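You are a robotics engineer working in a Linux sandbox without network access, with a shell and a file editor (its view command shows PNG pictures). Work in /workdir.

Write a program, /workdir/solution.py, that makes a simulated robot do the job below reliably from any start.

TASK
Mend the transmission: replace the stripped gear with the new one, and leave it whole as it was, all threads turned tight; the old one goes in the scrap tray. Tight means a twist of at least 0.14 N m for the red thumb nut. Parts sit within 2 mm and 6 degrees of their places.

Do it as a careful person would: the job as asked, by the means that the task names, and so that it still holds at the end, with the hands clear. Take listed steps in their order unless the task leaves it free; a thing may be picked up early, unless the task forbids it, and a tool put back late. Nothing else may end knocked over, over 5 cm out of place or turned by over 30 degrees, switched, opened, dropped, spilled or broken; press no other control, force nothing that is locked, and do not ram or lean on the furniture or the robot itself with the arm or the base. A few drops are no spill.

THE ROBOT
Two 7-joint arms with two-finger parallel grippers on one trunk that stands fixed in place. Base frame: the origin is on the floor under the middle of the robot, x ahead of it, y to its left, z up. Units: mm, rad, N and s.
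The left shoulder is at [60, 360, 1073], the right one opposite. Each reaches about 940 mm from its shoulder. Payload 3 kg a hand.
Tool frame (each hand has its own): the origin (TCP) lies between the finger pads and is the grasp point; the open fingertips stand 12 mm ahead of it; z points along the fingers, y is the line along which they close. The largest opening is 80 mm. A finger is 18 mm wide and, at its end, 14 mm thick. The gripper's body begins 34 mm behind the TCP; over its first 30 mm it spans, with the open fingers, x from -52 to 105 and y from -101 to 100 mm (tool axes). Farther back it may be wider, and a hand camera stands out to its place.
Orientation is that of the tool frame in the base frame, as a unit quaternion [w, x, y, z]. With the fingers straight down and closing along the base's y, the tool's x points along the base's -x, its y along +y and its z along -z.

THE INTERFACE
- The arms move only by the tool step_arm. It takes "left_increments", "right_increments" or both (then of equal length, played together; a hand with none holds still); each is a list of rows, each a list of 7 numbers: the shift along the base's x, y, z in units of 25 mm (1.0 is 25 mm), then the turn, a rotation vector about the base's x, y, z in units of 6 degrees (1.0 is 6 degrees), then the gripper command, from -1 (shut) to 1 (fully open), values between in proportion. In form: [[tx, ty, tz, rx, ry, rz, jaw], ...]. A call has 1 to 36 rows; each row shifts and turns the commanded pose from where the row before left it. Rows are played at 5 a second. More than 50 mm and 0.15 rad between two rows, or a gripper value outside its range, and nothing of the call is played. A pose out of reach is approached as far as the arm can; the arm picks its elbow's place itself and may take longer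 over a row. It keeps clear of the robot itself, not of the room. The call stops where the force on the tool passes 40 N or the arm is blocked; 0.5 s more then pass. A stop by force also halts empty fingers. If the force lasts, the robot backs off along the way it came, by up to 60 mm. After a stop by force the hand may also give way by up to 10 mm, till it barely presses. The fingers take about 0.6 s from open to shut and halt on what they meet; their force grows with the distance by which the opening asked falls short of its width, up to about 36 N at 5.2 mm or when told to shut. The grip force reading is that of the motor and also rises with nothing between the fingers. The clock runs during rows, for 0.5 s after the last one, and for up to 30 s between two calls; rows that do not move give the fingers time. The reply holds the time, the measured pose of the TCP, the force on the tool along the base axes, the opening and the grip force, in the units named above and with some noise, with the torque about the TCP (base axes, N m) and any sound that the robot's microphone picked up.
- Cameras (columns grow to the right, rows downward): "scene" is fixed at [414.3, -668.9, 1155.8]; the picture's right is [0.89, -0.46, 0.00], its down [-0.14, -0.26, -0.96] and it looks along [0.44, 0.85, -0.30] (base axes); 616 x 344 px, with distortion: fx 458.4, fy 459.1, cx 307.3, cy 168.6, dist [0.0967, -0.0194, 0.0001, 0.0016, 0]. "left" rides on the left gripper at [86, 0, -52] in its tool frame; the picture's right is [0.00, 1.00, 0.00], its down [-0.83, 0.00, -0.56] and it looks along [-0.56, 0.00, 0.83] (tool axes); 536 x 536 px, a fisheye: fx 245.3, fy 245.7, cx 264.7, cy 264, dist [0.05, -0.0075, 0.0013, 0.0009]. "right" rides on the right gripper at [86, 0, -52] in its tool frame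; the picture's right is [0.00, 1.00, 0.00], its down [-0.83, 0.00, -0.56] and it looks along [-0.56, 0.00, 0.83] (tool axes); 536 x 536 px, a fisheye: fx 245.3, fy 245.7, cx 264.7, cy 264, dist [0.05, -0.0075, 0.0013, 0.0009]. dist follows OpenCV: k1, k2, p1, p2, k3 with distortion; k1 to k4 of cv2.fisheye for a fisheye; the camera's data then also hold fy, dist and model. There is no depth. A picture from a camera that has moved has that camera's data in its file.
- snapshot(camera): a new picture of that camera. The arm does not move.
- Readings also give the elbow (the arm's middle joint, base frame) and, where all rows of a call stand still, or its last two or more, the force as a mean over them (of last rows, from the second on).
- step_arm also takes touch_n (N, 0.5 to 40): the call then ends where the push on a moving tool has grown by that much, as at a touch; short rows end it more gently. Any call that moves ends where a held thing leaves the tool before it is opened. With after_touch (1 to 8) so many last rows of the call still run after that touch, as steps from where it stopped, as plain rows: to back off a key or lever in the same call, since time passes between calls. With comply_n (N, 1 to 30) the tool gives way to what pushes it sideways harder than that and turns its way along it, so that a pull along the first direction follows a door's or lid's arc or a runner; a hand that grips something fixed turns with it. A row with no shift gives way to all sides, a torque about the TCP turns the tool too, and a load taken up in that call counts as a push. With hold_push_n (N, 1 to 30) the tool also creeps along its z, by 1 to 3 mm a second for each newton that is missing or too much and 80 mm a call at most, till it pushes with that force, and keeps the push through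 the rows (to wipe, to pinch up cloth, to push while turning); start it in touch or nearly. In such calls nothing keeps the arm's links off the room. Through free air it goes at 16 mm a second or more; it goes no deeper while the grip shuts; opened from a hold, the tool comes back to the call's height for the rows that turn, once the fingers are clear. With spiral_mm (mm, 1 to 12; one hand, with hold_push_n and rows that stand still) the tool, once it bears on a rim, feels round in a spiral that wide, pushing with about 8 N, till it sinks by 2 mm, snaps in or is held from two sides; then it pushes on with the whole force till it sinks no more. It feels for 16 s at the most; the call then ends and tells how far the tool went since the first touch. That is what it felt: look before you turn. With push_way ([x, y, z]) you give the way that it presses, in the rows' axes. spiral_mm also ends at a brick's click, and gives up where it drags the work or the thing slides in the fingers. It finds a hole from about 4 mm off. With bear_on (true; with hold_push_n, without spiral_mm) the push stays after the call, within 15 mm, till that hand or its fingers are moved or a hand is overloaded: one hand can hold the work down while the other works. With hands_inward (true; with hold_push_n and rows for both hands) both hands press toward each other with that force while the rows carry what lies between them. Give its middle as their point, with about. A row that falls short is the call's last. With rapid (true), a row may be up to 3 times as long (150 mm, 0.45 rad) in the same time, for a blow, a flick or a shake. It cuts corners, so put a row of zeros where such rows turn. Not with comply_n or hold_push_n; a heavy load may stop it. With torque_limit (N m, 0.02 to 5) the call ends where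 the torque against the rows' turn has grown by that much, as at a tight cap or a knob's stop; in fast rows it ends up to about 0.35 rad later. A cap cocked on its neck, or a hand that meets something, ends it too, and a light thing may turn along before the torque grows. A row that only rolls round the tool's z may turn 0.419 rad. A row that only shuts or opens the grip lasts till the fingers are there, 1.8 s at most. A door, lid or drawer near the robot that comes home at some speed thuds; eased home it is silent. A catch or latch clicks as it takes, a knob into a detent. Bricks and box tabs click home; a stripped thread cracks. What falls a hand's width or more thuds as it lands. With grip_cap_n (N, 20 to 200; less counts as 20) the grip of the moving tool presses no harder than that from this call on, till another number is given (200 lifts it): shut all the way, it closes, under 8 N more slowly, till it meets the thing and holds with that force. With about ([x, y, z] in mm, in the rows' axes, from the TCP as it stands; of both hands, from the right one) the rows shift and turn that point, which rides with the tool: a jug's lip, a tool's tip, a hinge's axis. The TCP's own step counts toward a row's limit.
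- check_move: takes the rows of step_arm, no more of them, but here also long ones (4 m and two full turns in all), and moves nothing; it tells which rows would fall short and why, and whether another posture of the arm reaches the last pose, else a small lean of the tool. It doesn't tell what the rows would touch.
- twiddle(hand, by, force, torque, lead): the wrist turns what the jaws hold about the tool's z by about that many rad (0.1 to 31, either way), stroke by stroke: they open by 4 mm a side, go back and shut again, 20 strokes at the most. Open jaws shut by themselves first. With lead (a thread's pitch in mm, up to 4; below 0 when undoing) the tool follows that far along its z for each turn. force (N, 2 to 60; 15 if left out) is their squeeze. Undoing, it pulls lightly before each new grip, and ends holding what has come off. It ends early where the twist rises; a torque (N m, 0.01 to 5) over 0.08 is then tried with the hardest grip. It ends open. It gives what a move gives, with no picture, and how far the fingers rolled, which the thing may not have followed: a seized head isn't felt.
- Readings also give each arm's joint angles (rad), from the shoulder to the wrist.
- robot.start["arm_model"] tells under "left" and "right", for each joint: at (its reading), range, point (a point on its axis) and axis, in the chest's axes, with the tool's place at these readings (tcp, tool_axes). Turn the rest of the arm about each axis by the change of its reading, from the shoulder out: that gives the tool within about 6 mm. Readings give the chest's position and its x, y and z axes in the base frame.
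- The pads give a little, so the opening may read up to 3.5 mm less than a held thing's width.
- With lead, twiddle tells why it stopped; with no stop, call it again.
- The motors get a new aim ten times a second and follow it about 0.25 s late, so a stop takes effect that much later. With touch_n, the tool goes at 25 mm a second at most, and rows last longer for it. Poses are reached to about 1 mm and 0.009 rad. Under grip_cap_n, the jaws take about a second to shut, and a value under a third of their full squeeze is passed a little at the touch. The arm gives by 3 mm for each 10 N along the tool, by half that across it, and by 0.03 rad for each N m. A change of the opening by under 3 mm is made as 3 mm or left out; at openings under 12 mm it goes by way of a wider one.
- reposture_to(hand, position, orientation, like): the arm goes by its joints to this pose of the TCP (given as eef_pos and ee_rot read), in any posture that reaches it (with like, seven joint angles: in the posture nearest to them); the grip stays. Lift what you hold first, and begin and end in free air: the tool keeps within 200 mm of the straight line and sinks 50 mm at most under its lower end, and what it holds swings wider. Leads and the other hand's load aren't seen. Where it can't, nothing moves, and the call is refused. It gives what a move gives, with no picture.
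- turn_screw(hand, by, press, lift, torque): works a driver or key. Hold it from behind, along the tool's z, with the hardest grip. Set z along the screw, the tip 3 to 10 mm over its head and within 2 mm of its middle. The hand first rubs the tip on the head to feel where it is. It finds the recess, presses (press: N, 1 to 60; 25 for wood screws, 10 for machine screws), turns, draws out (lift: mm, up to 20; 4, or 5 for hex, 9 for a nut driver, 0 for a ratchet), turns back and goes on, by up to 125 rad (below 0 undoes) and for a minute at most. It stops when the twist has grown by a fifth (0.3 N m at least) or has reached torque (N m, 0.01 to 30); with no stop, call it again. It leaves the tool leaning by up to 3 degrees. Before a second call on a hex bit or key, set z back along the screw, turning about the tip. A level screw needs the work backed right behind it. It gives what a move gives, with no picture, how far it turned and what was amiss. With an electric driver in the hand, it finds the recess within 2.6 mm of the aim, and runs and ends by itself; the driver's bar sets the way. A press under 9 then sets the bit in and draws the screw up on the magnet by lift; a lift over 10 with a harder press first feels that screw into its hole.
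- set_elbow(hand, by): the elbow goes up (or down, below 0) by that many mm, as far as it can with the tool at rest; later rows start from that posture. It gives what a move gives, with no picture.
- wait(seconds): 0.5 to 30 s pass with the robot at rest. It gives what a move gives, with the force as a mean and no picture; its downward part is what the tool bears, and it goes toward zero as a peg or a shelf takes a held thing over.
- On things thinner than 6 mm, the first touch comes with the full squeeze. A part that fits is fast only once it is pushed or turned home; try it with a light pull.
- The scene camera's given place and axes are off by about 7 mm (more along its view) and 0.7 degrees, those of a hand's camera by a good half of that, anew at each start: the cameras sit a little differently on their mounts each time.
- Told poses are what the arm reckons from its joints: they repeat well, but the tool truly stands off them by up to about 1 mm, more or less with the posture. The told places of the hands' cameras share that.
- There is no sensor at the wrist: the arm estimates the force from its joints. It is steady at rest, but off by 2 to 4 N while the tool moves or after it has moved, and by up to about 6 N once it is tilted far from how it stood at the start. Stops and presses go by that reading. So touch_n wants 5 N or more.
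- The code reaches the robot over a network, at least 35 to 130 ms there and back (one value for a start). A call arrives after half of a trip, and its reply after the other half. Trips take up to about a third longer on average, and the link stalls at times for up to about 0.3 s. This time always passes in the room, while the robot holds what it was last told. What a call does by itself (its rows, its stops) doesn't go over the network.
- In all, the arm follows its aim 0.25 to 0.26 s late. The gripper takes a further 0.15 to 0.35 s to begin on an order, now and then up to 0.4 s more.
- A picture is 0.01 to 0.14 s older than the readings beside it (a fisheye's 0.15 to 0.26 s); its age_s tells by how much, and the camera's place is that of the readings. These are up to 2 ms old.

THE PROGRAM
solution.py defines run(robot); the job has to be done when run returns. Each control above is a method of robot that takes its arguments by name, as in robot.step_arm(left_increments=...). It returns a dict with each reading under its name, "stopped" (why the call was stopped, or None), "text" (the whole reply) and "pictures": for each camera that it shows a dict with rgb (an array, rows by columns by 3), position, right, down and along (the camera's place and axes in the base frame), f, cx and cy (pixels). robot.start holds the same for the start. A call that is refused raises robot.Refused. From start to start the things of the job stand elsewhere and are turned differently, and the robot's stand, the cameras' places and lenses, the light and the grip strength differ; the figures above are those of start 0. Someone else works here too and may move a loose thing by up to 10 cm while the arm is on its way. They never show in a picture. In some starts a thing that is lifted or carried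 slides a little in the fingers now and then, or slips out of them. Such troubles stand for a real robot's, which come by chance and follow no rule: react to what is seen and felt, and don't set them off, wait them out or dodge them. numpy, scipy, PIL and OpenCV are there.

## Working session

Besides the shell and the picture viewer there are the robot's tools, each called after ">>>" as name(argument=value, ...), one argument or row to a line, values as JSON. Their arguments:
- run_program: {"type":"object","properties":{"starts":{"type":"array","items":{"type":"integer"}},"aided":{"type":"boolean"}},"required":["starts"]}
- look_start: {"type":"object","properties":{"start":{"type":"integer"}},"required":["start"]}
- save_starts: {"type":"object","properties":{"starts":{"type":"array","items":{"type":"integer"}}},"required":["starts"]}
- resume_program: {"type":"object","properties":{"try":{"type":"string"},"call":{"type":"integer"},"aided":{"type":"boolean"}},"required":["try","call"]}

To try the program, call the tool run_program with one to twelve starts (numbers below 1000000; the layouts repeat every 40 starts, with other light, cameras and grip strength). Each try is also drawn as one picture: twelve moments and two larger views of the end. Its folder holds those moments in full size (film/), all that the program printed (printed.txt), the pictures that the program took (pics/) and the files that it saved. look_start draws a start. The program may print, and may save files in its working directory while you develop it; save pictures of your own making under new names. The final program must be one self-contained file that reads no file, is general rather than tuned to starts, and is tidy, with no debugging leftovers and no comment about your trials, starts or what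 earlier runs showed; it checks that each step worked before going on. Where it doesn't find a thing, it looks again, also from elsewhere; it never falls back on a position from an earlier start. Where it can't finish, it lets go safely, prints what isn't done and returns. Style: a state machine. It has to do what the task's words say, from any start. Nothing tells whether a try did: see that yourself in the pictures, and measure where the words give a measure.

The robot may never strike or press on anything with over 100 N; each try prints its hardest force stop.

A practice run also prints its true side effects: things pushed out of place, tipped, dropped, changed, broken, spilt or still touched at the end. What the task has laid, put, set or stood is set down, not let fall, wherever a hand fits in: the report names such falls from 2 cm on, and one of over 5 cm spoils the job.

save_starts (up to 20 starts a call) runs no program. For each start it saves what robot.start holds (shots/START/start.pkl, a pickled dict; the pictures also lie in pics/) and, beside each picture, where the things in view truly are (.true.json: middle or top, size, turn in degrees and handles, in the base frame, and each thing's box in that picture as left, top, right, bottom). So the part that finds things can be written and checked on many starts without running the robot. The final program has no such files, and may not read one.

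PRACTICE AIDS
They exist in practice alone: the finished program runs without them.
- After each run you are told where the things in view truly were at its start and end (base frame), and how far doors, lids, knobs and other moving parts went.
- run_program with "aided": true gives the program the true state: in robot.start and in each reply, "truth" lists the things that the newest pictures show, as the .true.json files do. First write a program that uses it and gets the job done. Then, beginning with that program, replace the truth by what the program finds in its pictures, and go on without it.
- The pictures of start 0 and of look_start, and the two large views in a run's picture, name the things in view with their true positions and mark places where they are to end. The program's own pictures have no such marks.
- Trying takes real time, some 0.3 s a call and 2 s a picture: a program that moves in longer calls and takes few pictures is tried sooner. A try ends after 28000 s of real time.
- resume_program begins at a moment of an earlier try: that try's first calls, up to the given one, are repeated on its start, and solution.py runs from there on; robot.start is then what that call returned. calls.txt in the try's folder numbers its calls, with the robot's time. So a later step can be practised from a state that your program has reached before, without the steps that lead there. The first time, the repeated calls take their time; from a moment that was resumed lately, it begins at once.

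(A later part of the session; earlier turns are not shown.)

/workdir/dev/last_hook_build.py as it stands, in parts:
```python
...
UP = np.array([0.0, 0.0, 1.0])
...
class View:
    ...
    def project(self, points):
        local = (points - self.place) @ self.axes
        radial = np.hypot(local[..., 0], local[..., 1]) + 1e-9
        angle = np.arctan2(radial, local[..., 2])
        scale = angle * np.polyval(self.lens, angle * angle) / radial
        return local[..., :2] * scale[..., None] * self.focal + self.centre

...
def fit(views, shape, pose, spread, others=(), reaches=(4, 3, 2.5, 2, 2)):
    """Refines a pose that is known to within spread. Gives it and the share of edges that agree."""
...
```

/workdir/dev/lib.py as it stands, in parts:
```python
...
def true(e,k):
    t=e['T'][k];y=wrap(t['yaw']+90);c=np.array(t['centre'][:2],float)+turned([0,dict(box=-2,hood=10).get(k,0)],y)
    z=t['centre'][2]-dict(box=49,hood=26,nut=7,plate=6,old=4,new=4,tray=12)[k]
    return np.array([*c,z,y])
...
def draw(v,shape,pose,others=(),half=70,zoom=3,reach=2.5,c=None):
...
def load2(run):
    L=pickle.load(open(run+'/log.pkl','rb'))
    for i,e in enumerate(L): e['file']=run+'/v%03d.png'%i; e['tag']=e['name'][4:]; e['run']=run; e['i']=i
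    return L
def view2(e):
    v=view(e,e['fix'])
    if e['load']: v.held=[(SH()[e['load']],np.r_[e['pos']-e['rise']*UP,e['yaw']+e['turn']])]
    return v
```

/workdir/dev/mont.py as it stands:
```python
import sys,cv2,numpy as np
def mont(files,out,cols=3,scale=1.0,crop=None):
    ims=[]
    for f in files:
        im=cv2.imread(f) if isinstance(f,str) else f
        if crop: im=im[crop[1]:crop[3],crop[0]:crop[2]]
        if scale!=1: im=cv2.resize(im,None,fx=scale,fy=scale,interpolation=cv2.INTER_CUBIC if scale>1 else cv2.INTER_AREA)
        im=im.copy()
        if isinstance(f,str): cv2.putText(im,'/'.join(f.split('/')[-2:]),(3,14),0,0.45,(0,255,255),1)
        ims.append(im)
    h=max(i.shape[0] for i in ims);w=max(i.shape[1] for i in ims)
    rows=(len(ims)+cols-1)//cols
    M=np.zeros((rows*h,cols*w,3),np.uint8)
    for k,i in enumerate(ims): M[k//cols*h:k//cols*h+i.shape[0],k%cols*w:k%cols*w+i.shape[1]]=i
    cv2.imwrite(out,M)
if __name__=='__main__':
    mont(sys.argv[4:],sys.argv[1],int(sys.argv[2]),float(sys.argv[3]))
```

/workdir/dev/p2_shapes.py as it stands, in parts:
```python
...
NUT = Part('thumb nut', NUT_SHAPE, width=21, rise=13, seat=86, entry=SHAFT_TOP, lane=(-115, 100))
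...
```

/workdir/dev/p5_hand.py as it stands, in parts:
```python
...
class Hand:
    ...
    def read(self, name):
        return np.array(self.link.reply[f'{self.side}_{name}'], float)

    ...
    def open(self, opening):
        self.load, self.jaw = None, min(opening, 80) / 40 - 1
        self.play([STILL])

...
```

```bash
cd /workdir; ls; ls tries 2>/dev/null | tail -15; cat dev/lib.py; cat dev/hook.py; cat dev/p2_shapes.py
```

```text
__pycache__
dev
m.jpg
m.png
m1.png
m2.png
m_scene.png
pics
runs
shots
solution.py
start0
tab.py
import sys,pickle,glob
for f in('p1_geom','p2_shapes','p3_view','p4_find','p5_hand','p6_bench','p7_job'): exec(open('/workdir/dev/%s.py'%f).read(),globals())
sys.path.insert(0,'/workdir/dev')
from mont import mont
np.set_printoptions(suppress=True,linewidth=200,precision=2)
RUNS=sorted(glob.glob('runs/02[01]_*'))
def load(run):
    L=pickle.load(open(run+'/log.pkl','rb'))
    for e in L: e['file']=run+'/'+e['name']+'.png'; e['tag']=e['name'][4:]; e['run']=run
    return L
FIX=pickle.load(open('dev/fix0.pkl','rb'))
def view(e,fix=None):
    p=dict(e['pic']); p['rgb']=cv2.imread(e['file'])[:,:,::-1]
    return View(p,e['pos'],Rotation.from_quat(e['quat']),e['width'],FIX[e['run']][e['side']] if fix is None else fix)
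def true(e,k):
    t=e['T'][k];y=wrap(t['yaw']+90);c=np.array(t['centre'][:2],float)+turned([0,dict(box=-2,hood=10).get(k,0)],y)
    z=t['centre'][2]-dict(box=49,hood=26,nut=7,plate=6,old=4,new=4,tray=12)[k]
    return np.array([*c,z,y])
TH=lambda:dict(box=GEARBOX,nut=NUT,plate=PLATE,old=OLD_GEAR,new=NEW_GEAR,hood=HOOD,tray=TRAY)
SH=lambda:{k:t.shape for k,t in TH().items()}
def scene(e,but): return [(s,true(e,k)) for k,s in SH().items() if k!=but and k in e['T'] and k!='tray']
def show(img,g=.7): return np.clip(255*(np.clip(img,0,255)/255)**g,0,255).astype(np.uint8)[:,:,::-1].copy()
def draw(v,shape,pose,others=(),half=70,zoom=3,reach=2.5,c=None):
    t=Trace(v,shape,pose,others);t.measure(pose,reach);p=v.project(placed(t.points,pose))
    c=(p.mean(0) if c is None else np.array(c)).astype(int)
    M=np.float32([[zoom,0,zoom*(half-c[0])],[0,zoom,zoom*(half-c[1])]])
    im=cv2.warpAffine(show(v.rgb),M,(int(2*half*zoom),)*2,flags=cv2.INTER_CUBIC)
    for a,b,s in zip(p,t.found,t.strength):
        cv2.circle(im,tuple(((a-c+half)*zoom*8).astype(int)),8,(0,255,0),-1,cv2.LINE_AA,3)
        if s>.15 and np.linalg.norm(a-b)>.8: cv2.circle(im,tuple(((b-c+half)*zoom*8).astype(int)),8,(0,0,255),-1,cv2.LINE_AA,3)
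    return im
NAME = dict(hood='clear gear hood', nut='red thumb nut', plate='pressure plate', old='stripped gear', new='new gear', tray='scrap tray', box='transmission')
def bench_of(e,L=None):
    b=true(e,'box');b[2]=748;B=Bench(b+[5,0,0,0]);B.places={GEARBOX:b};B.mounted={};held=[]
    for k,t in TH().items():
        if k=='box' or k not in e['T']: continue
        p=true(e,k)
        if k!='tray' and gap(p,e['pos'])<6 and abs(e['pos'][2]-p[2]-t.rise)<7 and abs(e['width']-t.width)<3: held=[(t.shape,p)]
        elif k!='tray' and gap(p,b)<5 and abs(p[2]-748-t.seat)<8: B.mounted[t]=p[2]-748
        else: B.places[t]=p
    return B,held
def load2(run):
    L=pickle.load(open(run+'/log.pkl','rb'))
    for i,e in enumerate(L): e['file']=run+'/v%03d.png'%i; e['tag']=e['name'][4:]; e['run']=run; e['i']=i
    return L
def view2(e):
    v=view(e,e['fix'])
    if e['load']: v.held=[(SH()[e['load']],np.r_[e['pos']-e['rise']*UP,e['yaw']+e['turn']])]
    return v


# ======================================================== development logging
import pickle as _pk, time as _tm, traceback as _tb
_NAME = {'clear gear hood': 'hood', 'red thumb nut': 'nut', 'pressure plate': 'plate', 'stripped gear': 'old', 'new gear': 'new', 'scrap tray': 'tray', 'transmission': 'box'}
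_KEY = {HOOD: 'hood', NUT: 'nut', PLATE: 'plate', OLD_GEAR: 'old', NEW_GEAR: 'new', TRAY: 'tray', GEARBOX: 'box', PEG: 'peg'}
_D = dict(T={}, log=[], n=0, depth=0, stack=[], job=None)
_F = open('log.txt', 'w', buffering=1)
np.set_printoptions(suppress=True, precision=1, linewidth=200)
def _say(*a):
    j = _D['job']
    print('%3d %5.0f' % (_D['n'], j.link.reply['time'] if j else 0), ' ' * _D['depth'], *a, file=_F)
def _true(k):
    t = _D['T'].get(k)
    if not t: return np.zeros(4)
    y = wrap(t['yaw'] + 90); c = np.array(t['centre'][:2], float) + turned([0, dict(box=-2, hood=10).get(k, 0)], y)
    return np.array([*c, t['centre'][2] - dict(box=49, hood=26, nut=7, plate=6, old=4, new=4, tray=12)[k], y])
def _short(a):
    if isinstance(a, Thing): return _KEY[a]
    if isinstance(a, Hand): return a.side
    if isinstance(a, (View, list)): return '.'
    if isinstance(a, tuple): return '(' + ' '.join(_short(x) for x in a) + ')'
    if isinstance(a, float): return '%.2f' % a
    return str(a)
def _trace(cls, name, after=None, quiet=False):
    f = getattr(cls, name)
    def g(self, *a, **k):
        if cls is Job: _D['job'] = self
        if not quiet: _say('>', name, *map(_short, a))
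        _D['depth'] += 1; _D['stack'].append(name)
        try:
            r = f(self, *a, **k)
            if after: after(self, r, *a, **k)
            return r
        except Setback as e:
            if not getattr(e, 'told', 0): e.told = 1; _say('!! SETBACK', e, '| hand', _D['job'].hand and _D['job'].hand.stance, '|', str(_D['job'].link.reply.get('stopped'))[:150])
            raise
        finally:
            _D['depth'] -= 1; _D['stack'].pop()
    setattr(cls, name, g)
_call = Link.call
def _logged(self, control, **k):
    r = _call(self, control, **k); _D['n'] += 1
    for t in r.get('truth') or []:
        if t['name'] in _NAME:
            key = _NAME[t['name']]; old = _D['T'].get(key); j = _D['job']
            if old and not any(h.load and _KEY[h.load] == key for h in j.hands) and (np.linalg.norm(np.subtract(t['centre'], old['centre'])[:2]) > 2.9 or key == 'box' and abs(t['yaw'] - old['yaw']) > 1):
                _say('** TRUTH MOVED', key, np.subtract(t['centre'], old['centre']), 'yaw', old['yaw'], t['yaw'], 'tilt', t['tilt'])
            _D['T'][key] = t
    if r.get('stopped') and 'changed by as much' not in r['stopped'] and control != 'twiddle': _say('** STOP', control, r['stopped'][:160])
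    if r.get('heard'): _say('** HEARD', r['heard'])
    if control == 'twiddle' or 'hold_push_n' in k:
        h = _D['job'].hand
        _say('  ', control, *[b for a, b in k.items() if 'incr' not in a], h.stance, 'F', h.read('ft_force'), 'Tz', h.read('torque')[2], r.get('fingers rolled'), 'g', h.read('grasp_force'), 'nut', _true('nut') - _true('box'), str(r['stopped'])[-90:])
    if control == 'snapshot':
        h = _D['job'].hand; pic = dict(r['pictures'][h.side]); pic.pop('rgb')
        _D['log'].append(dict(name='%03d_%s' % (len(_D['log']), '.'.join(_D['stack'])), side=h.side, pic=pic, pos=h.position, quat=h.attitude.as_quat(), width=h.opening, yaw=h.stance[3], T=dict(_D['T']), seen=[t['name'] for t in r.get('truth') or []], call=_D['n'], fix=h.correction, load=h.load and _KEY[h.load], rise=h.load_rise, turn=h.load_turn, board=_D['job'].bench and _D['job'].bench.board.copy()))
        cv2.imwrite('v%03d.png' % (len(_D['log']) - 1), r['pictures'][h.side]['rgb'][:, :, ::-1])
    return r
Link.call = _logged
def _err(k, p):
    d = p - _true(k); d[3] = wrap(d[3], dict(nut=1e-9, plate=1e-9, old=60, new=60).get(k, 360)); return d
for _n in 'survey hood_off nut_off plate_off gear_out gear_in plate_on nut_on tighten hood_on inspect recover let_go circle_board unclip take_hold lay_aside set_down line_up leave_mounted'.split(): _trace(Job, _n)
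_trace(Job, 'reach_for', lambda s, r, part, goal: _say('at', s.hand.side, s.hand.stance, 'part-tcp', (_true(_KEY[part]) - s.hand.stance[:4])[:3]))
_trace(Job, 'calibrate', lambda s, r, v: _say('cal', s.hand.side, s.hand.correction, r), True)
_trace(Job, 'touch_board', lambda s, r: _say('level', r), True)
_trace(Job, 'locate', lambda s, r, t: _say('located', _KEY[t], r, s.bench.pose(t), 'err', _err(_KEY[t], s.bench.pose(t)), 'pic', len(_D['log']) - 1), True)
_trace(Job, 'see_load', lambda s, r, v: _say('load', _KEY[s.hand.load], s.hand.stance[3:], r - s.hand.stance[:4], 'rel err', _err(_KEY[s.hand.load], r) - _err('box', s.bench.places[GEARBOX])), True)
_trace(Job, 'slide_on', lambda s, r, st, rest: _say('slid', r, 'over rest %.1f' % (s.hand.load_pose[2] - s.bench.level - rest), 'shift', (s.hand.stance - st)[:2], 'F', s.hand.read('ft_force')))
_trace(Bench, 'height_on_shaft', lambda s, r, v, p: _say('height', _KEY[p], _short(r)), True)
_trace(Bench, 'search', lambda s, r, v, t, g, rad, sw: _say('search', _KEY[t], rad, r, s.places.get(t), 'pic', len(_D['log']) - 1), True)
_trace(Bench, 'confirm', lambda s, r, v, t, *a: r or _say('unconfirmed', _KEY[t], 'pic', len(_D['log']) - 1), True)
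_run = run
def run(robot):
    t0 = _tm.process_time()
    try: _run(robot)
    finally:
        _pk.dump(_D['log'], open('log.pkl', 'wb')); _say('END cpu %.0f' % (_tm.process_time() - t0), {k: _true(k) - _true('box') for k in _D['T']}, _true('box'))
# -------------------------------------------------------------------- things

ANY, PURPLE, RED, GREEN, DARK = (0, 0, 0), (0.6, -1.2, 0.6), (1, -1, 0), (-1, 1, 0), (-0.4, -0.4, -0.2)
FAR, ALL, NEAR = -1, 0, 1
FINGERTIP = 12.3  # ahead of the TCP


@dataclass
class Edge:
    """A level outline of a thing."""
    discs: list
    z: float
    side: int = ALL      # the side, seen from the camera, on which it shows
    tint: tuple = ANY    # how the colour inside differs from that outside
    step: float = 2.0    # mm between its points
    blur: float = 1.0    # how soft it is, in pixels
    run: float = 1.6     # pixels along it that are averaged to either side


class Shape:
    """A thing's edges, and its body as upright solids (discs, low, high)."""

    def __init__(self, edges, solids, period=360, grain=3.0, clear=False, sure=(0.57, 0.6)):
        self.solids = solids
        self.opaque = [] if clear else solids
        self.period = period                   # it looks the same when turned by this; 0 if round
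        self.grain = grain                     # mm between the places that a search tries
        self.faint = 0.05 if clear else 0.15   # the contrast to be expected of its edges
        self.sure = sure                       # the shares of its edges that must agree, and must show
        outlines = [outline(edge.discs, edge.step) for edge in edges]
        owner = np.repeat(np.arange(len(edges)), [len(points) for points, _ in outlines])
        z, self.side, self.tints, self.blur, self.run = (
            np.array([getattr(edge, field) for edge in edges], float)[owner]
            for field in ('z', 'side', 'tint', 'blur', 'run'))
        self.points = np.c_[np.concatenate([points for points, _ in outlines]), z]
        self.normals = np.c_[np.concatenate([normals for _, normals in outlines]), 0 * z]
        self.skin = np.array([(*point, level) for discs, low, high in solids
                              for point in outline(discs, 7)[0]
                              for level in np.linspace(low, high, 2 + int((high - low) / 12))])
        self.height = max(high for _, _, high in solids)


BOARD_HALF = (150, 280)
MAT = oblong(*BOARD_HALF, 0)
BOARD = Shape([Edge(MAT, -1, FAR, GREEN, step=10)], [(MAT, -4, -1)])

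DECK = [(0, 0, 37.8), (0, -34.3, 23.1)]
DECK_FOOT = [(0, 0, 37.4), (0, -34.3, 22.7)]
BASE = oblong(37.35, 63.45, 11.4, y=1.7)
HOUSING = disc(30.1, y=27.5)
SHAFT_TOP = 98
GEARBOX_SHAPE = Shape(
    [Edge(DECK_FOOT, 50.3, NEAR, PURPLE), Edge(DECK, 53.7, FAR, PURPLE), Edge(BASE, 4, step=3),
     Edge(HOUSING, 49, FAR, DARK, step=3), Edge(HOUSING, 4, NEAR, DARK, step=3),
     *[Edge(disc(2.5, x, y), 4.7, ALL, DARK) for x in (-30, 30) for y in (-53.3, 57.3)]],
    [(BASE, 0, 4), (HOUSING, 4, 49), (disc(30), 4, 49), (disc(20, y=-33), 4, 49), (DECK, 49, 54),
     (disc(10, y=-33), 54, 74), (disc(19), 62, 66), (disc(3), 66, SHAFT_TOP)],
    sure=(0.5, 0.3))

NUT_SHAPE = Shape(
    [Edge(disc(10.7), 14.2, FAR, RED, step=1.2), Edge(disc(10.55), 5.3, NEAR, RED, step=1.2),
     Edge(disc(3.2), 14.6, ALL, DARK, step=1.2)],
    [(disc(10.4), 4.6, 14.5)], period=0, grain=2)

PLATE_SHAPE = Shape(
    [Edge(disc(18.85), 3.8, FAR), Edge(disc(18.85), 0.8, NEAR),
     Edge(disc(9), 12.8, step=1.5), Edge(disc(3.2), 12.8, ALL, DARK, step=1.2)],
    [(disc(18.5), 0.8, 3.8), (disc(8.6), 3.8, 12.8)], period=0, grain=2)

BORE, WEB = hexagon(17.7), hexagon(46)
GEAR_SHAPE = Shape(
    [Edge(disc(27), 8, FAR, blur=2.2, run=3.5), Edge(disc(27.3), 0, NEAR, blur=2.2, run=3.5),
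     Edge(BORE, 8, step=1, run=2.5), Edge(BORE, 0, FAR, step=1, run=2.5)],
    [([BORE[i - 1], WEB[i - 1], WEB[i], BORE[i]], 0, 8) for i in range(6)], period=60)

SKIRT = [(0, 0, 33.9), (0, -34.55, 18.25)]
CEILING = [(0, 0, 31.3), (0, -34.55, 15.65)]
HOOD_SHAPE = Shape(
    [Edge(SKIRT, 0, NEAR, run=5), Edge(SKIRT, 28.1, FAR, run=5), Edge(CEILING, 26, NEAR, run=5),
     Edge(disc(14.35), 26, NEAR, run=4), Edge(disc(16.8), 52.3, FAR, run=4)],
    [(SKIRT, 0, 28), (disc(17), 28, 52.5)], clear=True)

TRAY_SHAPE = Shape(
    [Edge(oblong(55, 55, 8), 23.5, FAR, RED, step=4), Edge(oblong(53, 53, 8), 0.5, NEAR, RED, step=4)],
    [([(*turned((53.5, y), yaw), 1.5) for y in (-51, 51)], 0, 24) for yaw in range(0, 360, 90)],
    period=90, grain=6, sure=(0.78, 0.4))
TRAY_FLOOR = 4

PEG_SHAPE = Shape([Edge(disc(6), 19)], [(disc(20), 0, 7), (disc(6), 7, 19)], period=0)
PEG_LEDGE = 7


@dataclass(frozen=True, eq=False)
class Thing:
    name: str
    shape: Shape


@dataclass(frozen=True, eq=False)
class Part(Thing):
    width: float          # across the place where it is gripped
    rise: float           # of that place over its underside
    seat: float           # of its underside over the board, when it is mounted
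    entry: float          # likewise, where it meets what guides it there
    lane: tuple           # where it is laid aside: from the shaft, with y toward the other arm
    squeeze: float = 200  # the grip's cap in N

    @property
    def overlap(self):
        """How far the fingertips reach down its side, which is how far it can slide in them."""
        return self.shape.height - self.rise + FINGERTIP


GEARBOX = Thing('transmission', GEARBOX_SHAPE)
TRAY = Thing('scrap tray', TRAY_SHAPE)
PEG = Thing('peg', PEG_SHAPE)
HOOD = Part('hood', HOOD_SHAPE, width=34, rise=45, seat=54, entry=58, lane=(-98, -215), squeeze=25)
NUT = Part('thumb nut', NUT_SHAPE, width=21, rise=13, seat=86, entry=SHAFT_TOP, lane=(-115, 100))
PLATE = Part('pressure plate', PLATE_SHAPE, width=17, rise=16.5, seat=74, entry=SHAFT_TOP, lane=(-115, 40))
OLD_GEAR = Part('stripped gear', GEAR_SHAPE, width=53.4, rise=13, seat=66, entry=74, lane=(-112, 165))
NEW_GEAR = Part('new gear', GEAR_SHAPE, width=53.4, rise=13, seat=66, entry=74, lane=(-112, 165))
```

```bash
cd /workdir/dev; cat p1_geom.py p3_view.py p4_find.py
```

```text
"""Mends the transmission: swaps the stripped gear for the new one and rebuilds it.

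Lengths are in mm and yaws in degrees, in the base frame. A thing's pose is
(x, y, z, yaw), where x, y is its axis and z its underside. A hand's stance is
(x, y, z, yaw, tilt) of its TCP, where the tilt is about the closing line.
"""
from copy import copy
from dataclasses import dataclass
from enum import Enum
from itertools import product

import cv2
import numpy as np
from scipy.ndimage import gaussian_filter1d
from scipy.optimize import least_squares
from scipy.spatial import KDTree
from scipy.spatial.transform import Rotation

UP = np.array([0.0, 0.0, 1.0])
STILL = (0, 0, 0, 0, 0, 0)
FINGERS_DOWN = Rotation.from_quat([0, 1, 0, 0])


# ------------------------------------------------------------------ geometry

def wrap(angle, period=360.0):
    return (angle + period / 2) % period - period / 2


def turned(vectors, yaw):
    """The vectors (2D or 3D), turned about the vertical."""
    vectors = np.asarray(vectors, float)
    c, s = np.cos(np.radians(yaw)), np.sin(np.radians(yaw))
    x, y = vectors[..., 0], vectors[..., 1]
    parts = [c * x - s * y, s * x + c * y]
    if vectors.shape[-1] == 3:
        parts.append(vectors[..., 2] + 0 * parts[0])
    return np.stack(parts, -1)


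def placed(points, pose):
    """A model's points in the base frame, for one pose or an array of poses."""
    pose = np.asarray(pose, float)[..., None, :]
    return turned(points, pose[..., 3]) + pose[..., :3]


def unit(vectors):
    return vectors / (np.linalg.norm(vectors, axis=-1, keepdims=True) + 1e-12)


def gap(a, b):
    """Level distance between two places."""
    return float(np.hypot(a[0] - b[0], a[1] - b[1]))


def outline(discs, step):
    """Points and outward normals round the hull of discs (x, y, r), given anticlockwise."""
    discs = np.array(discs, float)
    if len(discs) == 1:
        count = max(12, round(2 * np.pi * discs[0, 2] / step))
        normals = turned([1, 0], np.arange(count) * 360 / count)
        return discs[0, :2] + discs[0, 2] * normals, normals
    following = np.roll(discs, -1, 0)
    sides = following - discs
    bearings = np.degrees(np.arctan2(sides[:, 1], sides[:, 0])
                          - np.arccos(-sides[:, 2] / np.hypot(sides[:, 0], sides[:, 1])))
    points, normals = [], []
    for here, there, before, bearing in zip(discs, following, np.roll(bearings, 1), bearings):
        sweep = (bearing - before) % 360
        count = round(np.radians(sweep) * here[2] / step)
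        arc = turned([1, 0], before + sweep * (np.arange(count) + 0.5) / max(count, 1))
        normal = turned([1, 0], bearing)
        a, b = here[:2] + here[2] * normal, there[:2] + there[2] * normal
        count = max(1, round(gap(a, b) / step))
        points += [here[:2] + here[2] * arc, a + np.outer((np.arange(count) + 0.5) / count, b - a)]
        normals += [arc, np.tile(normal, (count, 1))]
    return np.concatenate(points), np.concatenate(normals)


def disc(radius, x=0.0, y=0.0):
    return [(x, y, radius)]


def oblong(half_x, half_y, corner, y=0.0):
    return [(i * (half_x - corner), y + j * (half_y - corner), corner)
            for i, j in ((1, -1), (1, 1), (-1, 1), (-1, -1))]


def hexagon(across_flats):
    return [(*turned([across_flats / 3 ** 0.5, 0], angle), 0) for angle in range(0, 360, 60)]


COMPASS = turned([1, 0], np.arange(0, 360, 15))


def outside(points, discs):
    """How far level points lie outside the hull of the discs; negative inside."""
    discs = np.array(discs, float)
    support = (COMPASS @ discs[:, :2].T + discs[:, 2]).max(1)
    return (points[..., :2] @ COMPASS.T - support).max(-1)


# -------------------------------------------------------------------- vision

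class View:
    """A picture of a hand camera, with the places of the camera and of its hand."""

    def __init__(self, picture, tcp, attitude, opening, correction, held=()):
        self.rgb = np.asarray(picture['rgb'], np.float32)
        axes = np.array([picture['right'], picture['down'], picture['along']], float).T
        self.told_axes = Rotation.from_matrix(axes).as_matrix()
        self.told_place = np.array(picture['position'], float)
        self.focal = np.array([picture['f'], picture['fy']])
        self.centre = np.array([picture['cx'], picture['cy']])
        self.lens = np.r_[picture['dist'][::-1], 1.0]
        self.tcp, self.attitude, self.opening, self.held = tcp, attitude, opening, list(held)
        self.correct(correction)

    def correct(self, correction):
        """Shifts (mm) and turns (degrees) the camera from its told place, in its own axes."""
        self.place = self.told_place + self.told_axes @ correction[:3]
        self.axes = self.told_axes @ Rotation.from_rotvec(correction[3:6], degrees=True).as_matrix()
        return self

    def project(self, points):
        local = (points - self.place) @ self.axes
        radial = np.hypot(local[..., 0], local[..., 1]) + 1e-9
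        angle = np.arctan2(radial, local[..., 2])
        scale = angle * np.polyval(self.lens, angle * angle) / radial
        return local[..., :2] * scale[..., None] * self.focal + self.centre

    def at_height(self, pixels, z):
        """Where the pixels' rays meet a level plane."""
        flat = (pixels - self.centre) / self.focal
        radial = np.linalg.norm(flat, axis=-1, keepdims=True) + 1e-9
        angle = radial
        for _ in range(6):
            angle = radial / np.polyval(self.lens, angle * angle)
        rays = np.concatenate([flat * np.sin(angle) / radial, np.cos(angle)], -1) @ self.axes.T
        return self.place + rays * (z - self.place[2]) / np.minimum(rays[..., 2:], -1e-3)

    def sample(self, pixels, image=None):
        image = self.rgb if image is None else image
        rows = pixels.reshape(-1, pixels.shape[-2], 2).astype(np.float32)
        blocks = [cv2.remap(image, rows[i:i + 30000], None, cv2.INTER_LINEAR)
                  for i in range(0, len(rows), 30000)]
        return np.concatenate(blocks).reshape(pixels.shape[:-1] + image.shape[2:])

    def shows(self, points, things=()):
        """Which points are in the picture and not hidden by the hand or by (shape, pose) things."""
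        pixels = self.project(points)
        seen = np.linalg.norm(pixels - self.centre, axis=-1) < 272
        seen &= ((pixels > 6) & (pixels < np.array(self.rgb.shape[1::-1]) - 7)).all(-1)
        to_tool = self.attitude.as_matrix()
        eye = (self.place - self.tcp) @ to_tool
        sight = (points - self.place) @ to_tool + 1e-9
        half = self.opening / 2
        boxes = [((-52, -101, -120), (37, 101, -32))]
        for side in (1, -1):
            boxes += [((-10, side * (half - 0.5), -11), (10, side * (half + 16), 13)),
                      ((-12, side * (half + 5), -36), (12, side * (half + 50), -5))]
        for corners in np.array(boxes, float):
            a, b = (corners[0] - eye) / sight, (corners[1] - eye) / sight
            enter, leave = np.minimum(a, b).max(-1), np.maximum(a, b).min(-1)
            seen &= (enter > leave) | (enter > 1) | (leave < 0)
        for shape, pose in things:
            local = turned(points - pose[:3], -pose[3])
            sight = turned(self.place - pose[:3], -pose[3]) - local
            slope = sight / np.maximum(sight[..., 2:], 1e-3)
            for discs, low, high in shape.opaque:
                for level in np.linspace(low, high, 2 + int((high - low) / 8)):
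                    rise = level - local[..., 2]
                    seen &= (rise < 0.8) | (outside(local + slope * rise[..., None], discs) > 0.3)
        return seen


def contrast(step, brightness, tints):
    """How strongly colour steps across edges (inside less outside) count."""
    tinted = (step * tints).sum(-1)
    plain = np.sqrt((step * step).mean(-1))
    return np.where(tints.any(-1), tinted, plain) / (brightness + 25)


class Trace:
    """The edges of a shape that a view shows when the shape stands about at a pose."""

    def __init__(self, view, shape, pose, others=()):
        self.view = view
        points = placed(shape.points, pose)
        facing = (turned(shape.normals, pose[3]) * unit(view.place - points)).sum(1)
        turned_out = (shape.side * facing > 0.05) | (shape.side == 0)
        keep = turned_out & view.shows(points, [(shape, np.asarray(pose, float)), *others])
        self.index = np.flatnonzero(keep)
        self.points, self.normals = shape.points[self.index], shape.normals[self.index]
        self.tints, self.blur, self.run = shape.tints[self.index], shape.blur[self.index], shape.run[self.index]
        self.faint = shape.faint
        self.share = len(self.index) / np.count_nonzero(turned_out)
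        self.found = self.across = self.strength = None

    def frame(self, pose):
        """The edges' pixels, with unit steps across (outward) and along them."""
        points = placed(self.points, pose)
        normals = turned(self.normals, pose[3])
        pixels = self.view.project(points)
        along = unit(self.view.project(points + 0.3 * np.cross(UP, normals)) - pixels)
        across = along[:, ::-1] * (-1, 1)
        outward = self.view.project(points + 0.3 * normals) - pixels
        return pixels, across * np.sign((outward * across).sum(1))[:, None], along

    def measure(self, pose, reach):
        """Looks for each edge up to reach pixels to either side of where the pose puts it."""
        if not len(self.index):
            self.found, self.across, self.strength = np.zeros((0, 2)), np.zeros((0, 2)), np.zeros(0)
            return
        pixels, across, along = self.frame(pose)
        offsets = np.arange(-reach - 4, reach + 4.1, 0.5)
        lines = pixels + offsets[:, None, None] * across
        profile = np.mean([self.view.sample(lines + k * self.run[:, None] * along)
                           for k in np.linspace(-1, 1, 7)], 0)
        step = np.empty_like(profile)
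        for blur in np.unique(self.blur):
            chosen = self.blur == blur
            step[:, chosen] = -5 * blur * gaussian_filter1d(profile[:, chosen], 1.8 * blur, 0, 1)
        score = contrast(step, profile.mean((0, 2)), self.tints)
        peaks = (score[1:-1] >= score[:-2]) & (score[1:-1] >= score[2:])
        nearness = np.clip(1 - 0.5 * (offsets[1:-1] / reach) ** 2, 0, 1) * (abs(offsets[1:-1]) <= reach)
        merit = np.where(peaks, score[1:-1], 0) * nearness[:, None]
        best, each = merit.argmax(0) + 1, np.arange(len(pixels))
        a, b, c = score[best - 1, each], score[best, each], score[best + 1, each]
        shift = offsets[best] + np.clip(0.25 * (a - c) / np.minimum(a - 2 * b + c, -1e-9), -0.5, 0.5)
        self.found, self.across = pixels + shift[:, None] * across, across
        self.strength = np.where(merit.max(0) > 0, np.clip(1.9 * b / self.faint - 0.25, 0, 1), 0)

    def misses(self, pose):
        """How many pixels the measured edges lie from the shape's."""
        pixels = self.view.project(placed(self.points, pose))
        return ((self.found - pixels) * self.across).sum(1) / self.blur

    def residuals(self, pose):
        misses = self.misses(pose)
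        return np.sign(misses) * np.sqrt(self.strength * np.log1p((misses / 0.6) ** 2))


def fit(views, shape, pose, spread, others=(), reaches=(4, 3, 2.5, 2, 2)):
    """Refines a pose that is known to within spread. Gives it and the share of edges that agree."""
    start = pose = np.array(pose, float)
    for reach in reaches:
        traces = [Trace(view, shape, pose, others) for view in views]
        if sum(len(trace.index) for trace in traces) < 12:
            return start, 0.0
        for trace in traces:
            trace.measure(pose, reach)
        pose = least_squares(
            lambda p: np.concatenate([t.residuals(p) for t in traces] + [(p - start) / spread]),
            pose, max_nfev=15).x
    agree = np.concatenate([(abs(t.misses(pose)) < 0.8) & (t.strength > 0.15) for t in traces])
    return pose, float(agree.mean())


def calibrate(views, board):
    """Finds the camera's correction, and the board's place, from the board's edges in the views."""
    def unpack(values):
        return values[:6], np.array([values[6], values[7], board[2], values[8]])

    def residuals(values):
        correction, pose = unpack(values)
        for view in views:
            view.correct(correction)
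        return np.concatenate([t.residuals(pose) for t in traces] + [correction / ([4] * 3 + [0.08] * 3)])

    values = np.r_[np.zeros(6), board[0], board[1], board[3]]
    for reach in (16, 6, 3):
        correction, pose = unpack(values)
        traces = [Trace(view.correct(correction), BOARD, pose) for view in views]
        for trace in traces:
            trace.measure(pose, reach)
            trace.blur = trace.blur * reach / 3
        values = least_squares(residuals, values, max_nfev=30).x
    correction, pose = unpack(values)
    misses = residuals(values)[:-6]
    strong = np.concatenate([t.strength for t in traces]) > 0.3
    return correction, pose, float(np.mean(strong & (abs(misses) < 1)))
def rate(view, shape, poses, width):
    """A rough measure of how well the picture bears out the shape at each of the poses."""
    def steps(points, way):
        inner = view.sample(view.project(points - width * way), image)
        outer = view.sample(view.project(points + width * way), image)
        return np.tanh(contrast(inner - outer, (inner + outer).mean(-1) / 2, shape.tints[some]) / shape.faint)

    scale = view.focal[0] / np.linalg.norm(poses[:, :3] - view.place, axis=1).mean()
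    image = cv2.GaussianBlur(view.rgb, (0, 0), max(0.8, 0.45 * width * scale))
    some = np.linspace(0, len(shape.points) - 1, min(len(shape.points), 110)).astype(int)
    side, rates = shape.side[some], []
    for block in np.array_split(poses, 1 + len(poses) // 1500):
        points = placed(shape.points[some], block)
        normals = turned(shape.normals[some], block[:, 3:])
        shown = (side == 0) | (side * ((view.place - points) * normals).sum(-1) > 0)
        merit = steps(points, normals)
        if not shape.opaque:
            merit -= steps(points, np.cross(UP, normals))
        rates.append((merit * shown).sum(1) / shown.sum(1))
    return np.concatenate(rates)


def candidates(view, shape, guess, radius, swing, step, count, others=None):
    """The best rated poses on a grid round the guess, well apart from each other."""
    line = np.arange(-(radius // step), radius // step + 1) * step
    shifts = np.stack(np.meshgrid(line, line, 0), -1).reshape(-1, 3)
    places = guess[:3] + shifts[np.linalg.norm(shifts, axis=1) <= radius]
    if others is not None:
        places = places[view.shows(places + shape.height * UP, others)]
    turn = min(3 * step, 12)
    turns = min(swing, shape.period / 2) // turn
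    poses = np.concatenate([np.c_[places, np.full(len(places), guess[3] + k * turn)]
                            for k in np.arange(-turns, turns + 1)])
    if not len(poses):
        return []
    rates, best = rate(view, shape, poses, 0.6 * step), []
    while len(best) < count and rates.max() > 0:
        best.append(poses[rates.argmax()])
        near = np.hypot(*(poses - best[-1])[:, :2].T) < 3 * step
        rates[near & (abs(poses[:, 3] - best[-1][3]) <= (turn / 2 if others is None else 360))] = 0
    return best


def find(view, shape, guess, radius, swing, others=(), slack=0.3):
    """Fits of the shape within radius, swing and slack (in height) of the guess, the best first."""
    guess, grain = np.array(guess, float), shape.grain
    if radius <= 2 * grain:
        starts = [guess, *candidates(view, shape, guess, radius, swing, grain / 2, 4 if shape.period else 1)]
    else:
        rough = candidates(view, shape, guess, radius, swing, grain, 3 + radius // 40, others)
        starts = [start for pose in rough
                  for start in candidates(view, shape, pose, 2 * grain, min(swing, 30), grain / 2, 1)]
    spread = [3, 3, slack, 5 if shape.period else 0.01]
    return sorted((fit([view], shape, start, spread, others) for start in starts), key=lambda f: -f[1])


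def is_brass(view, gear):
    face = outline(disc(16), 4)[0]
    pixels = view.project(gear[:3] + np.c_[face, np.full(len(face), GEAR_SHAPE.height)])
    red, _, blue = np.median(view.sample(pixels), 0)
    return red - blue > 0.22 * (red + blue)


def sight_board(view):
    """The rough pose of the green board, if any of it shows, and whether all of it does."""
    red, green, _ = cv2.GaussianBlur(view.rgb, (0, 0), 2).transpose(2, 0, 1)
    greenness = np.where(green > 25, (green - red) / (green + red + 1), -1)
    level = np.percentile(greenness, 99)
    mask = greenness > max(level - 0.05, np.median(greenness[green > 25]) + 0.04)
    count, labels, stats, _ = cv2.connectedComponentsWithStats(
        cv2.morphologyEx(mask.astype(np.uint8), cv2.MORPH_OPEN, np.ones((3, 3))))
    if count < 2 or stats[1:, cv2.CC_STAT_AREA].max() < 1500:
        return None, False
    pixels = np.argwhere(labels == 1 + stats[1:, cv2.CC_STAT_AREA].argmax())[:, ::-1]
    depth = 300.0
    flat = (view.at_height(pixels, view.place[2] - depth) - view.place)[:, :2]
    middle, sides, yaw = cv2.minAreaRect(flat.astype(np.float32))
    scale = 2 * BOARD_HALF[0] / min(sides)
    pose = np.r_[view.place + scale * np.r_[middle, -depth], wrap(yaw + 90 * (sides[0] > sides[1]), 180)]
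    if abs(scale * max(sides) / (2 * BOARD_HALF[1]) - 1) > 0.1:
        return pose, False
    pose, agreement = fit([view], BOARD, pose, [20, 20, 20, 3], reaches=(10, 6, 4, 3))
    return pose, agreement > 0.5
```

```bash
cd /workdir; ls runs | tail -14; d=$(ls -d runs/051*111*); grep -n -B22 -A22 "SETBACK" $d/log.txt | cut -c1-220 | head -110
```

```text
049_start19
050_start19
051_start111
051_start116
051_start130
051_start144
051_start157
051_start165
051_start19
051_start20
051_start67
051_start80
051_start87
051_start93
73-210   488     located plate True [619.3  10.6 747.2   0.6] err [-0.7 -0.4 -0.8 -0. ] pic 34
74-213   494     located plate True [619.8  10.6 747.2   0.6] err [-0.2 -0.4 -0.8 -0. ] pic 35
75-218   500    at right [619.9  10.7 763.7  -0.    0.2] part-tcp [  0.1   0.3 -15.7]
76-218   500   > take_hold plate
77-221   505   > line_up 0
78-224   508     located box True [735.4  51.6 747.2  -0.5] err [ 0.4 -0.4 -0.8 -0.5] pic 36
79-224   508     load plate [ 0.1 -0.1] [  1.4  -0.3 -17.3   0.6] rel err [-0.6  0.  -0.4  0.5]
80-231   515     located box True [735.3  51.6 747.2  -0.5] err [ 0.3 -0.4 -0.8 -0.5] pic 37
81-231   515     load plate [0.1 0.2] [  0.9  -0.1 -17.4   0.6] rel err [-0.4 -0.  -0.2  0.5]
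82-231   515   > slide_on [734.4  51.8 864.9   0.    0. ] 74
83-237   526    slid True over rest 0.2 shift [ 0.5 -0.4] F [-2.7 -0.8  6.3]
84-237   526   > leave_mounted plate
85-242   531     located box True [735.1  51.7 747.2  -0.5] err [ 0.1 -0.3 -0.8 -0.5] pic 38
86-242   531     height plate 73.80
87-242   531  > nut_on
88-242   531   > reach_for nut [735.1  51.7 845.2]
89-246   536     located nut True [619.8 -48.6 747.2 -89.3] err [-0.2  0.4 -0.8  0. ] pic 39
90-249   542     located nut True [619.5 -48.8 747.2 -89.3] err [-0.5  0.2 -0.8  0. ] pic 40
91-256   548    at right [619.7 -48.3 760.7   0.    0.2] part-tcp [  0.3  -0.7 -12.7]
92-256   548   > take_hold nut
93-259   554   > line_up 0
94-262   557     located box True [735.2  51.7 747.2  -0.6] err [ 0.2 -0.3 -0.8 -0.6] pic 41
95:262   557     !! SETBACK the thumb nut sits badly in the fingers | hand [735.4  52.2 884.1   0.1   0. ] | None
96-262   557  > recover
97-263   559   > lay_aside [735.2  51.7 747.2  -0.6]
98-266   562    > set_down [620.2 -48.3 766.    0.    0. ]
99-273   576      located nut True [620.2 -48.4 747.2 -89.7] err [-0.8 -0.4 -0.8 -0. ] pic 43
100-275   579  > nut_on
101-275   579   > reach_for nut [735.2  51.7 845.2]
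102-279   582     located nut True [620.7 -48.2 747.2 -89.7] err [-0.3 -0.2 -0.8 -0. ] pic 44
103-282   588     located nut True [620.  -48.5 747.2 -89.7] err [-1.  -0.5 -0.8 -0. ] pic 45
104-289   595    at right [620.3 -48.2 760.9   0.2  -0. ] part-tcp [  0.7   0.2 -12.9]
105-289   595   > take_hold nut
106-290   596    ** STOP step_arm stopped in row 1 (right hand): the force on the tool passed its limit at 40 N (the readings are from after the stop); the commanded pose is now the measured one
107:290   596    !! SETBACK the fingers have missed the thumb nut | hand [619.7 -48.5 761.    0.2   0. ] | stopped in row 1 (right hand): the force on the tool passed its limit at 40 N (the readings are from after the st
108-290   596  > recover
109-292   599  > nut_on
110-292   599   > reach_for nut [735.2  51.7 845.2]
111-296   602     located nut True [621.  -48.3 747.2 -89.7] err [ 0.  -0.3 -0.8  0. ] pic 46
112-299   608     located nut True [620.4 -48.6 747.2 -89.7] err [-0.6 -0.6 -0.8 -0. ] pic 47
113-306   615    at right [620.5 -48.6 760.9  -0.2   0. ] part-tcp [  0.5   0.6 -12.9]
114-306   615   > take_hold nut
115-309   621   > line_up 0
116-312   624     located box True [735.1  51.5 747.2  -0.6] err [ 0.1 -0.5 -0.8 -0.6] pic 48
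117-312   624     load nut [-0.   0.2] [  1.9  -0.1 -13.9 -89.7] rel err [ 0.1  0.3 -0.5  0.6]
118-319   631     located box True [735.2  51.6 747.2  -0.5] err [ 0.2 -0.4 -0.8 -0.5] pic 49
119-319   631     load nut [0.  0.1] [  2.   -0.  -13.6 -89.7] rel err [-0.3  0.4 -0.3  0.5]
120-319   631   > slide_on [733.2  51.6 862.2   0.    0. ] 92
121-324   638    slid True over rest -0.8 shift [ 0.5 -0.2] F [ 2.2 -1.3  2.6]
122-325   699      twiddle right 31 20 1.0 0.1 [736.5  51.1 849.6 -70.6  -0.3] F [-1.   0.   0.1] Tz 0.39 16.93 g 0.1 nut [  0.   0.  89. 108.] None
123-328   765      twiddle right 31 20 1.0 0.1 [736.9  50.4 847.8 -69.8   0.1] F [-0.4 -0.8  1.4] Tz 0.05 16.93 g 0.1 nut [   0.    0.   86. -144.] None
124-331   795      twiddle right 31 20 1.0 0.1 [736.7  50.5 847.3   3.   -0. ] F [-0.2  0.1 -0.2] Tz 0.21 3.84 g 0.0 nut [  0.   0.  86. -12.] the twist at the wrist rose to the torque asked for
125-333   797   > leave_mounted nut
126-337   800     located box True [736.   50.5 747.2  -0.4] err [-0.   0.5 -0.8 -0.4] pic 50
127-337   800     height nut 84.78
128-337   800  > tighten
129-337   800   > reach_for nut [736.   50.5 747.2  -0.4]
```

```bash
cd /workdir; cat > dev/t39.py <<'P'
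exec(open('/workdir/dev/lib.py').read())
L=load2('runs/051_start111')
ims=[]
for i in (41,48):
    e=L[i]; v=view2(e)
    lp=np.r_[e['pos']-e['rise']*UP,e['yaw']+e['turn']]
    print(i,'load pose',lp,'true',true(e,'nut'))
    fits=[fit([v],NUT.shape,lp-(0,0,s,0),[0.5,0.5,1.5,5]) for s in np.arange(0,NUT.overlap,2)]
    for f in fits: print('  ',f[0]-lp,round(f[1],2))
    b=max(fits,key=lambda f:f[1]+.01*f[0][2])[0]
    c=v.project(lp[:3]+8*UP)
    ims+= [draw(v,NUT.shape,true(e,'nut'),half=50,zoom=5,c=c),draw(v,NUT.shape,b,half=50,zoom=5,c=c)]
cv2.imwrite('m.png',np.vstack([np.hstack(ims[:2]),np.hstack(ims[2:])]))
P
python3 dev/t39.py
```

```text
41 load pose [735.4   52.2  870.4  -89.43] true [737.  52. 873.   0.]
   [-0.19  0.    0.24 -0.  ] 0.11
   [-0.03  0.02  0.03  0.  ] 0.13
   [-0.14  0.2  -5.12  0.  ] 0.27
   [-0.02  0.19 -5.22  0.01] 0.27
   [ 0.03  0.04 -7.24 -0.  ] 0.16
   [ -0.19  -0.08 -11.8   -0.  ] 0.25
   [ -0.05  -0.12 -11.89  -0.01] 0.25
48 load pose [735.3   52.   870.6  -89.66] true [737.  52. 872.   0.]
   [ 0.35 -0.11  0.93 -4.54] 0.8
   [ 0.53 -0.14  0.79  2.11] 0.74
   [-0.28  0.03 -6.66  0.  ] 0.14
   [-0.02  0.22 -7.62 -0.02] 0.14
   [ 0.13  0.19 -7.93  0.01] 0.17
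   [ 0.07 -0.01 -8.46 -0.  ] 0.21
   [ -0.08   0.19 -12.53  -0.  ] 0.13
```

View /workdir/m.png

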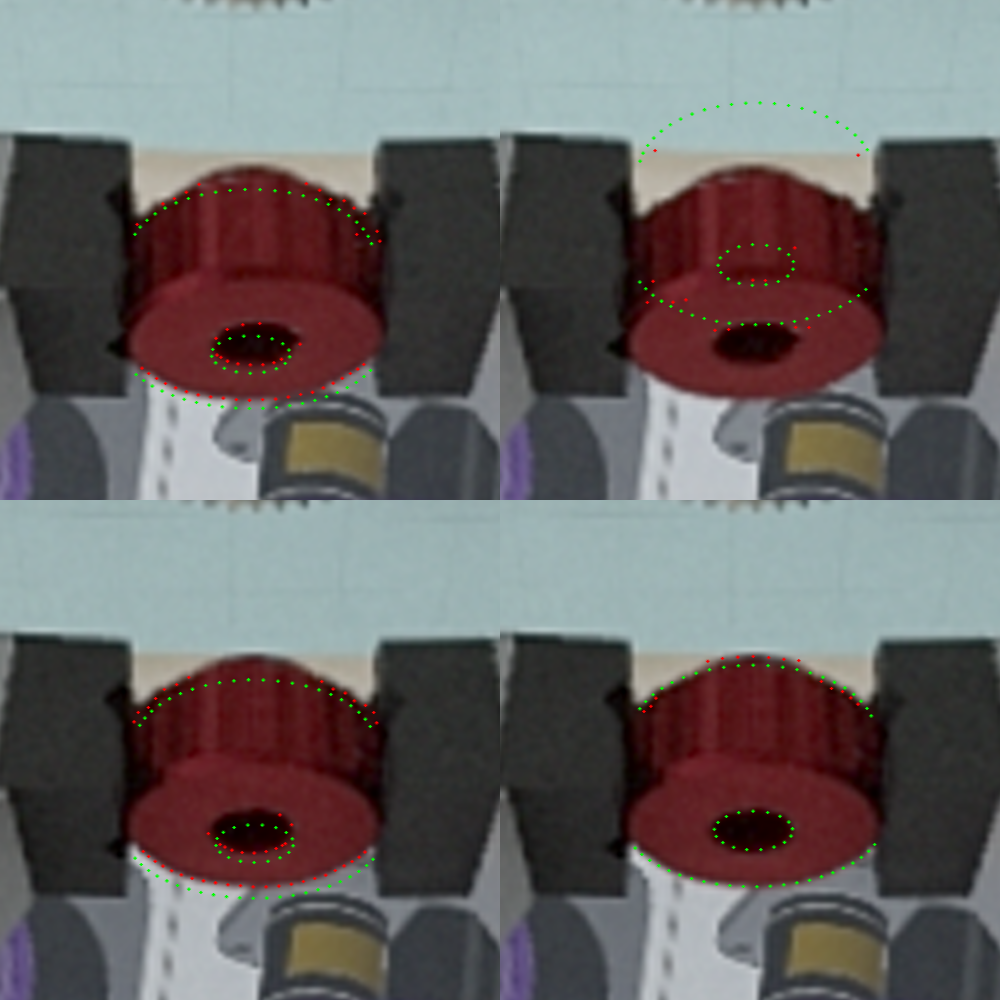

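```bash
cd /workdir; cat dev/t35.py; cat dev/ed.py; ls runs | wc -l; ls runs | cut -d_ -f1 | uniq -c | tr '\n' ' '
```

```text
exec(open('/workdir/dev/lib.py').read())
from multiprocessing import Pool
runs=sorted(glob.glob('runs/029_*')+glob.glob('runs/032_*'))
def job(e):
    k=e['load'];part=TH()[k];v=view2(e);sh=part.shape;g=v.held[0][1];t=true(e,k)
    be=np.zeros(4)
    if 'line_up' in e['tag']:
        B,_=bench_of(e);B.board=e['board'];b=true(e,'box');b[2]=e['board'][2]
        be=find(v,B.shape(GEARBOX),b,6,0,v.held)[0][0]-true(e,'box')
    hold=sh.height+12-part.rise
    p0,a0=find(v,sh,g,4,36)[0]
    fits=[fit([v],sh,g-(0,0,d,0),[.5,.5,1.5,5 if sh.period else .01]) for d in np.arange(0,hold,2)]
    p1,a1=max(fits,key=lambda f:f[1]+.01*f[0][2]);s=p1
    g2=g.copy()
    if p1[2]<g[2]-1.6: g2[2]=p1[2]
    p2,a2=find(v,sh,g2,4,36)[0]
    return k,e['run'],e['i'],'line_up' in e['tag'],np.r_[(g-t)[2],s[2]-g[2],p1[2]-g[2],(p0-t-be)[:3],a0,(p1-t-be)[:3],a1,(p2-t-be)[:3],a2]
E=[e for run in runs for e in load2(run) if e['load'] and e['load']!='old' and abs(v:=0)==0 and ('line_up' in e['tag'] or e['load']=='hood')]
E=[e for e in E if abs(Rotation.from_quat(e['quat']).apply(UP)[2])>.99]
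with Pool(2) as p: R=p.map(job,E)
for k in('new','plate','nut','hood'):
    A=np.array([r[4] for r in R if r[0]==k and r[3] and r[4][0]<1.6]);print(k,len(A));print(' mean',A.mean(0));print(' std ',A.std(0));print(' min ',A.min(0))
    for r in R:
        if r[0]==k and (r[4][0]>=1.6 or r[4][2]<-1.3): print('  ',r[1][5:],r[2],r[4])
import os; os.chdir('/workdir/dev')
def sub(f,a,b):
    s=open(f).read(); assert s.count(a)==1,(f,a,s.count(a)); open(f,'w').write(s.replace(a,b))
def swap(f,start,end,new):
    s=open(f).read(); a=s.index(start); b=s.index(end,a+1) if end else len(s); open(f,'w').write(s[:a]+new+s[b:])
123
      1 002       1 004       1 005       1 006       1 007       1 008       1 009       1 010       1 011       1 012       1 013       1 014       1 015       1 016       1 017       1 018       1 019       2 020      12 021       4 022       2 023       4 024       1 025       1 026       1 027       1 028      12 029       1 030       1 031      12 032      12 033       1 034       1 035       1 036       1 037       1 038       1 039       1 040       1 041       1 042      12 043       1 044       1 045       1 046       1 047       1 048       1 049       1 050      12 051 
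```

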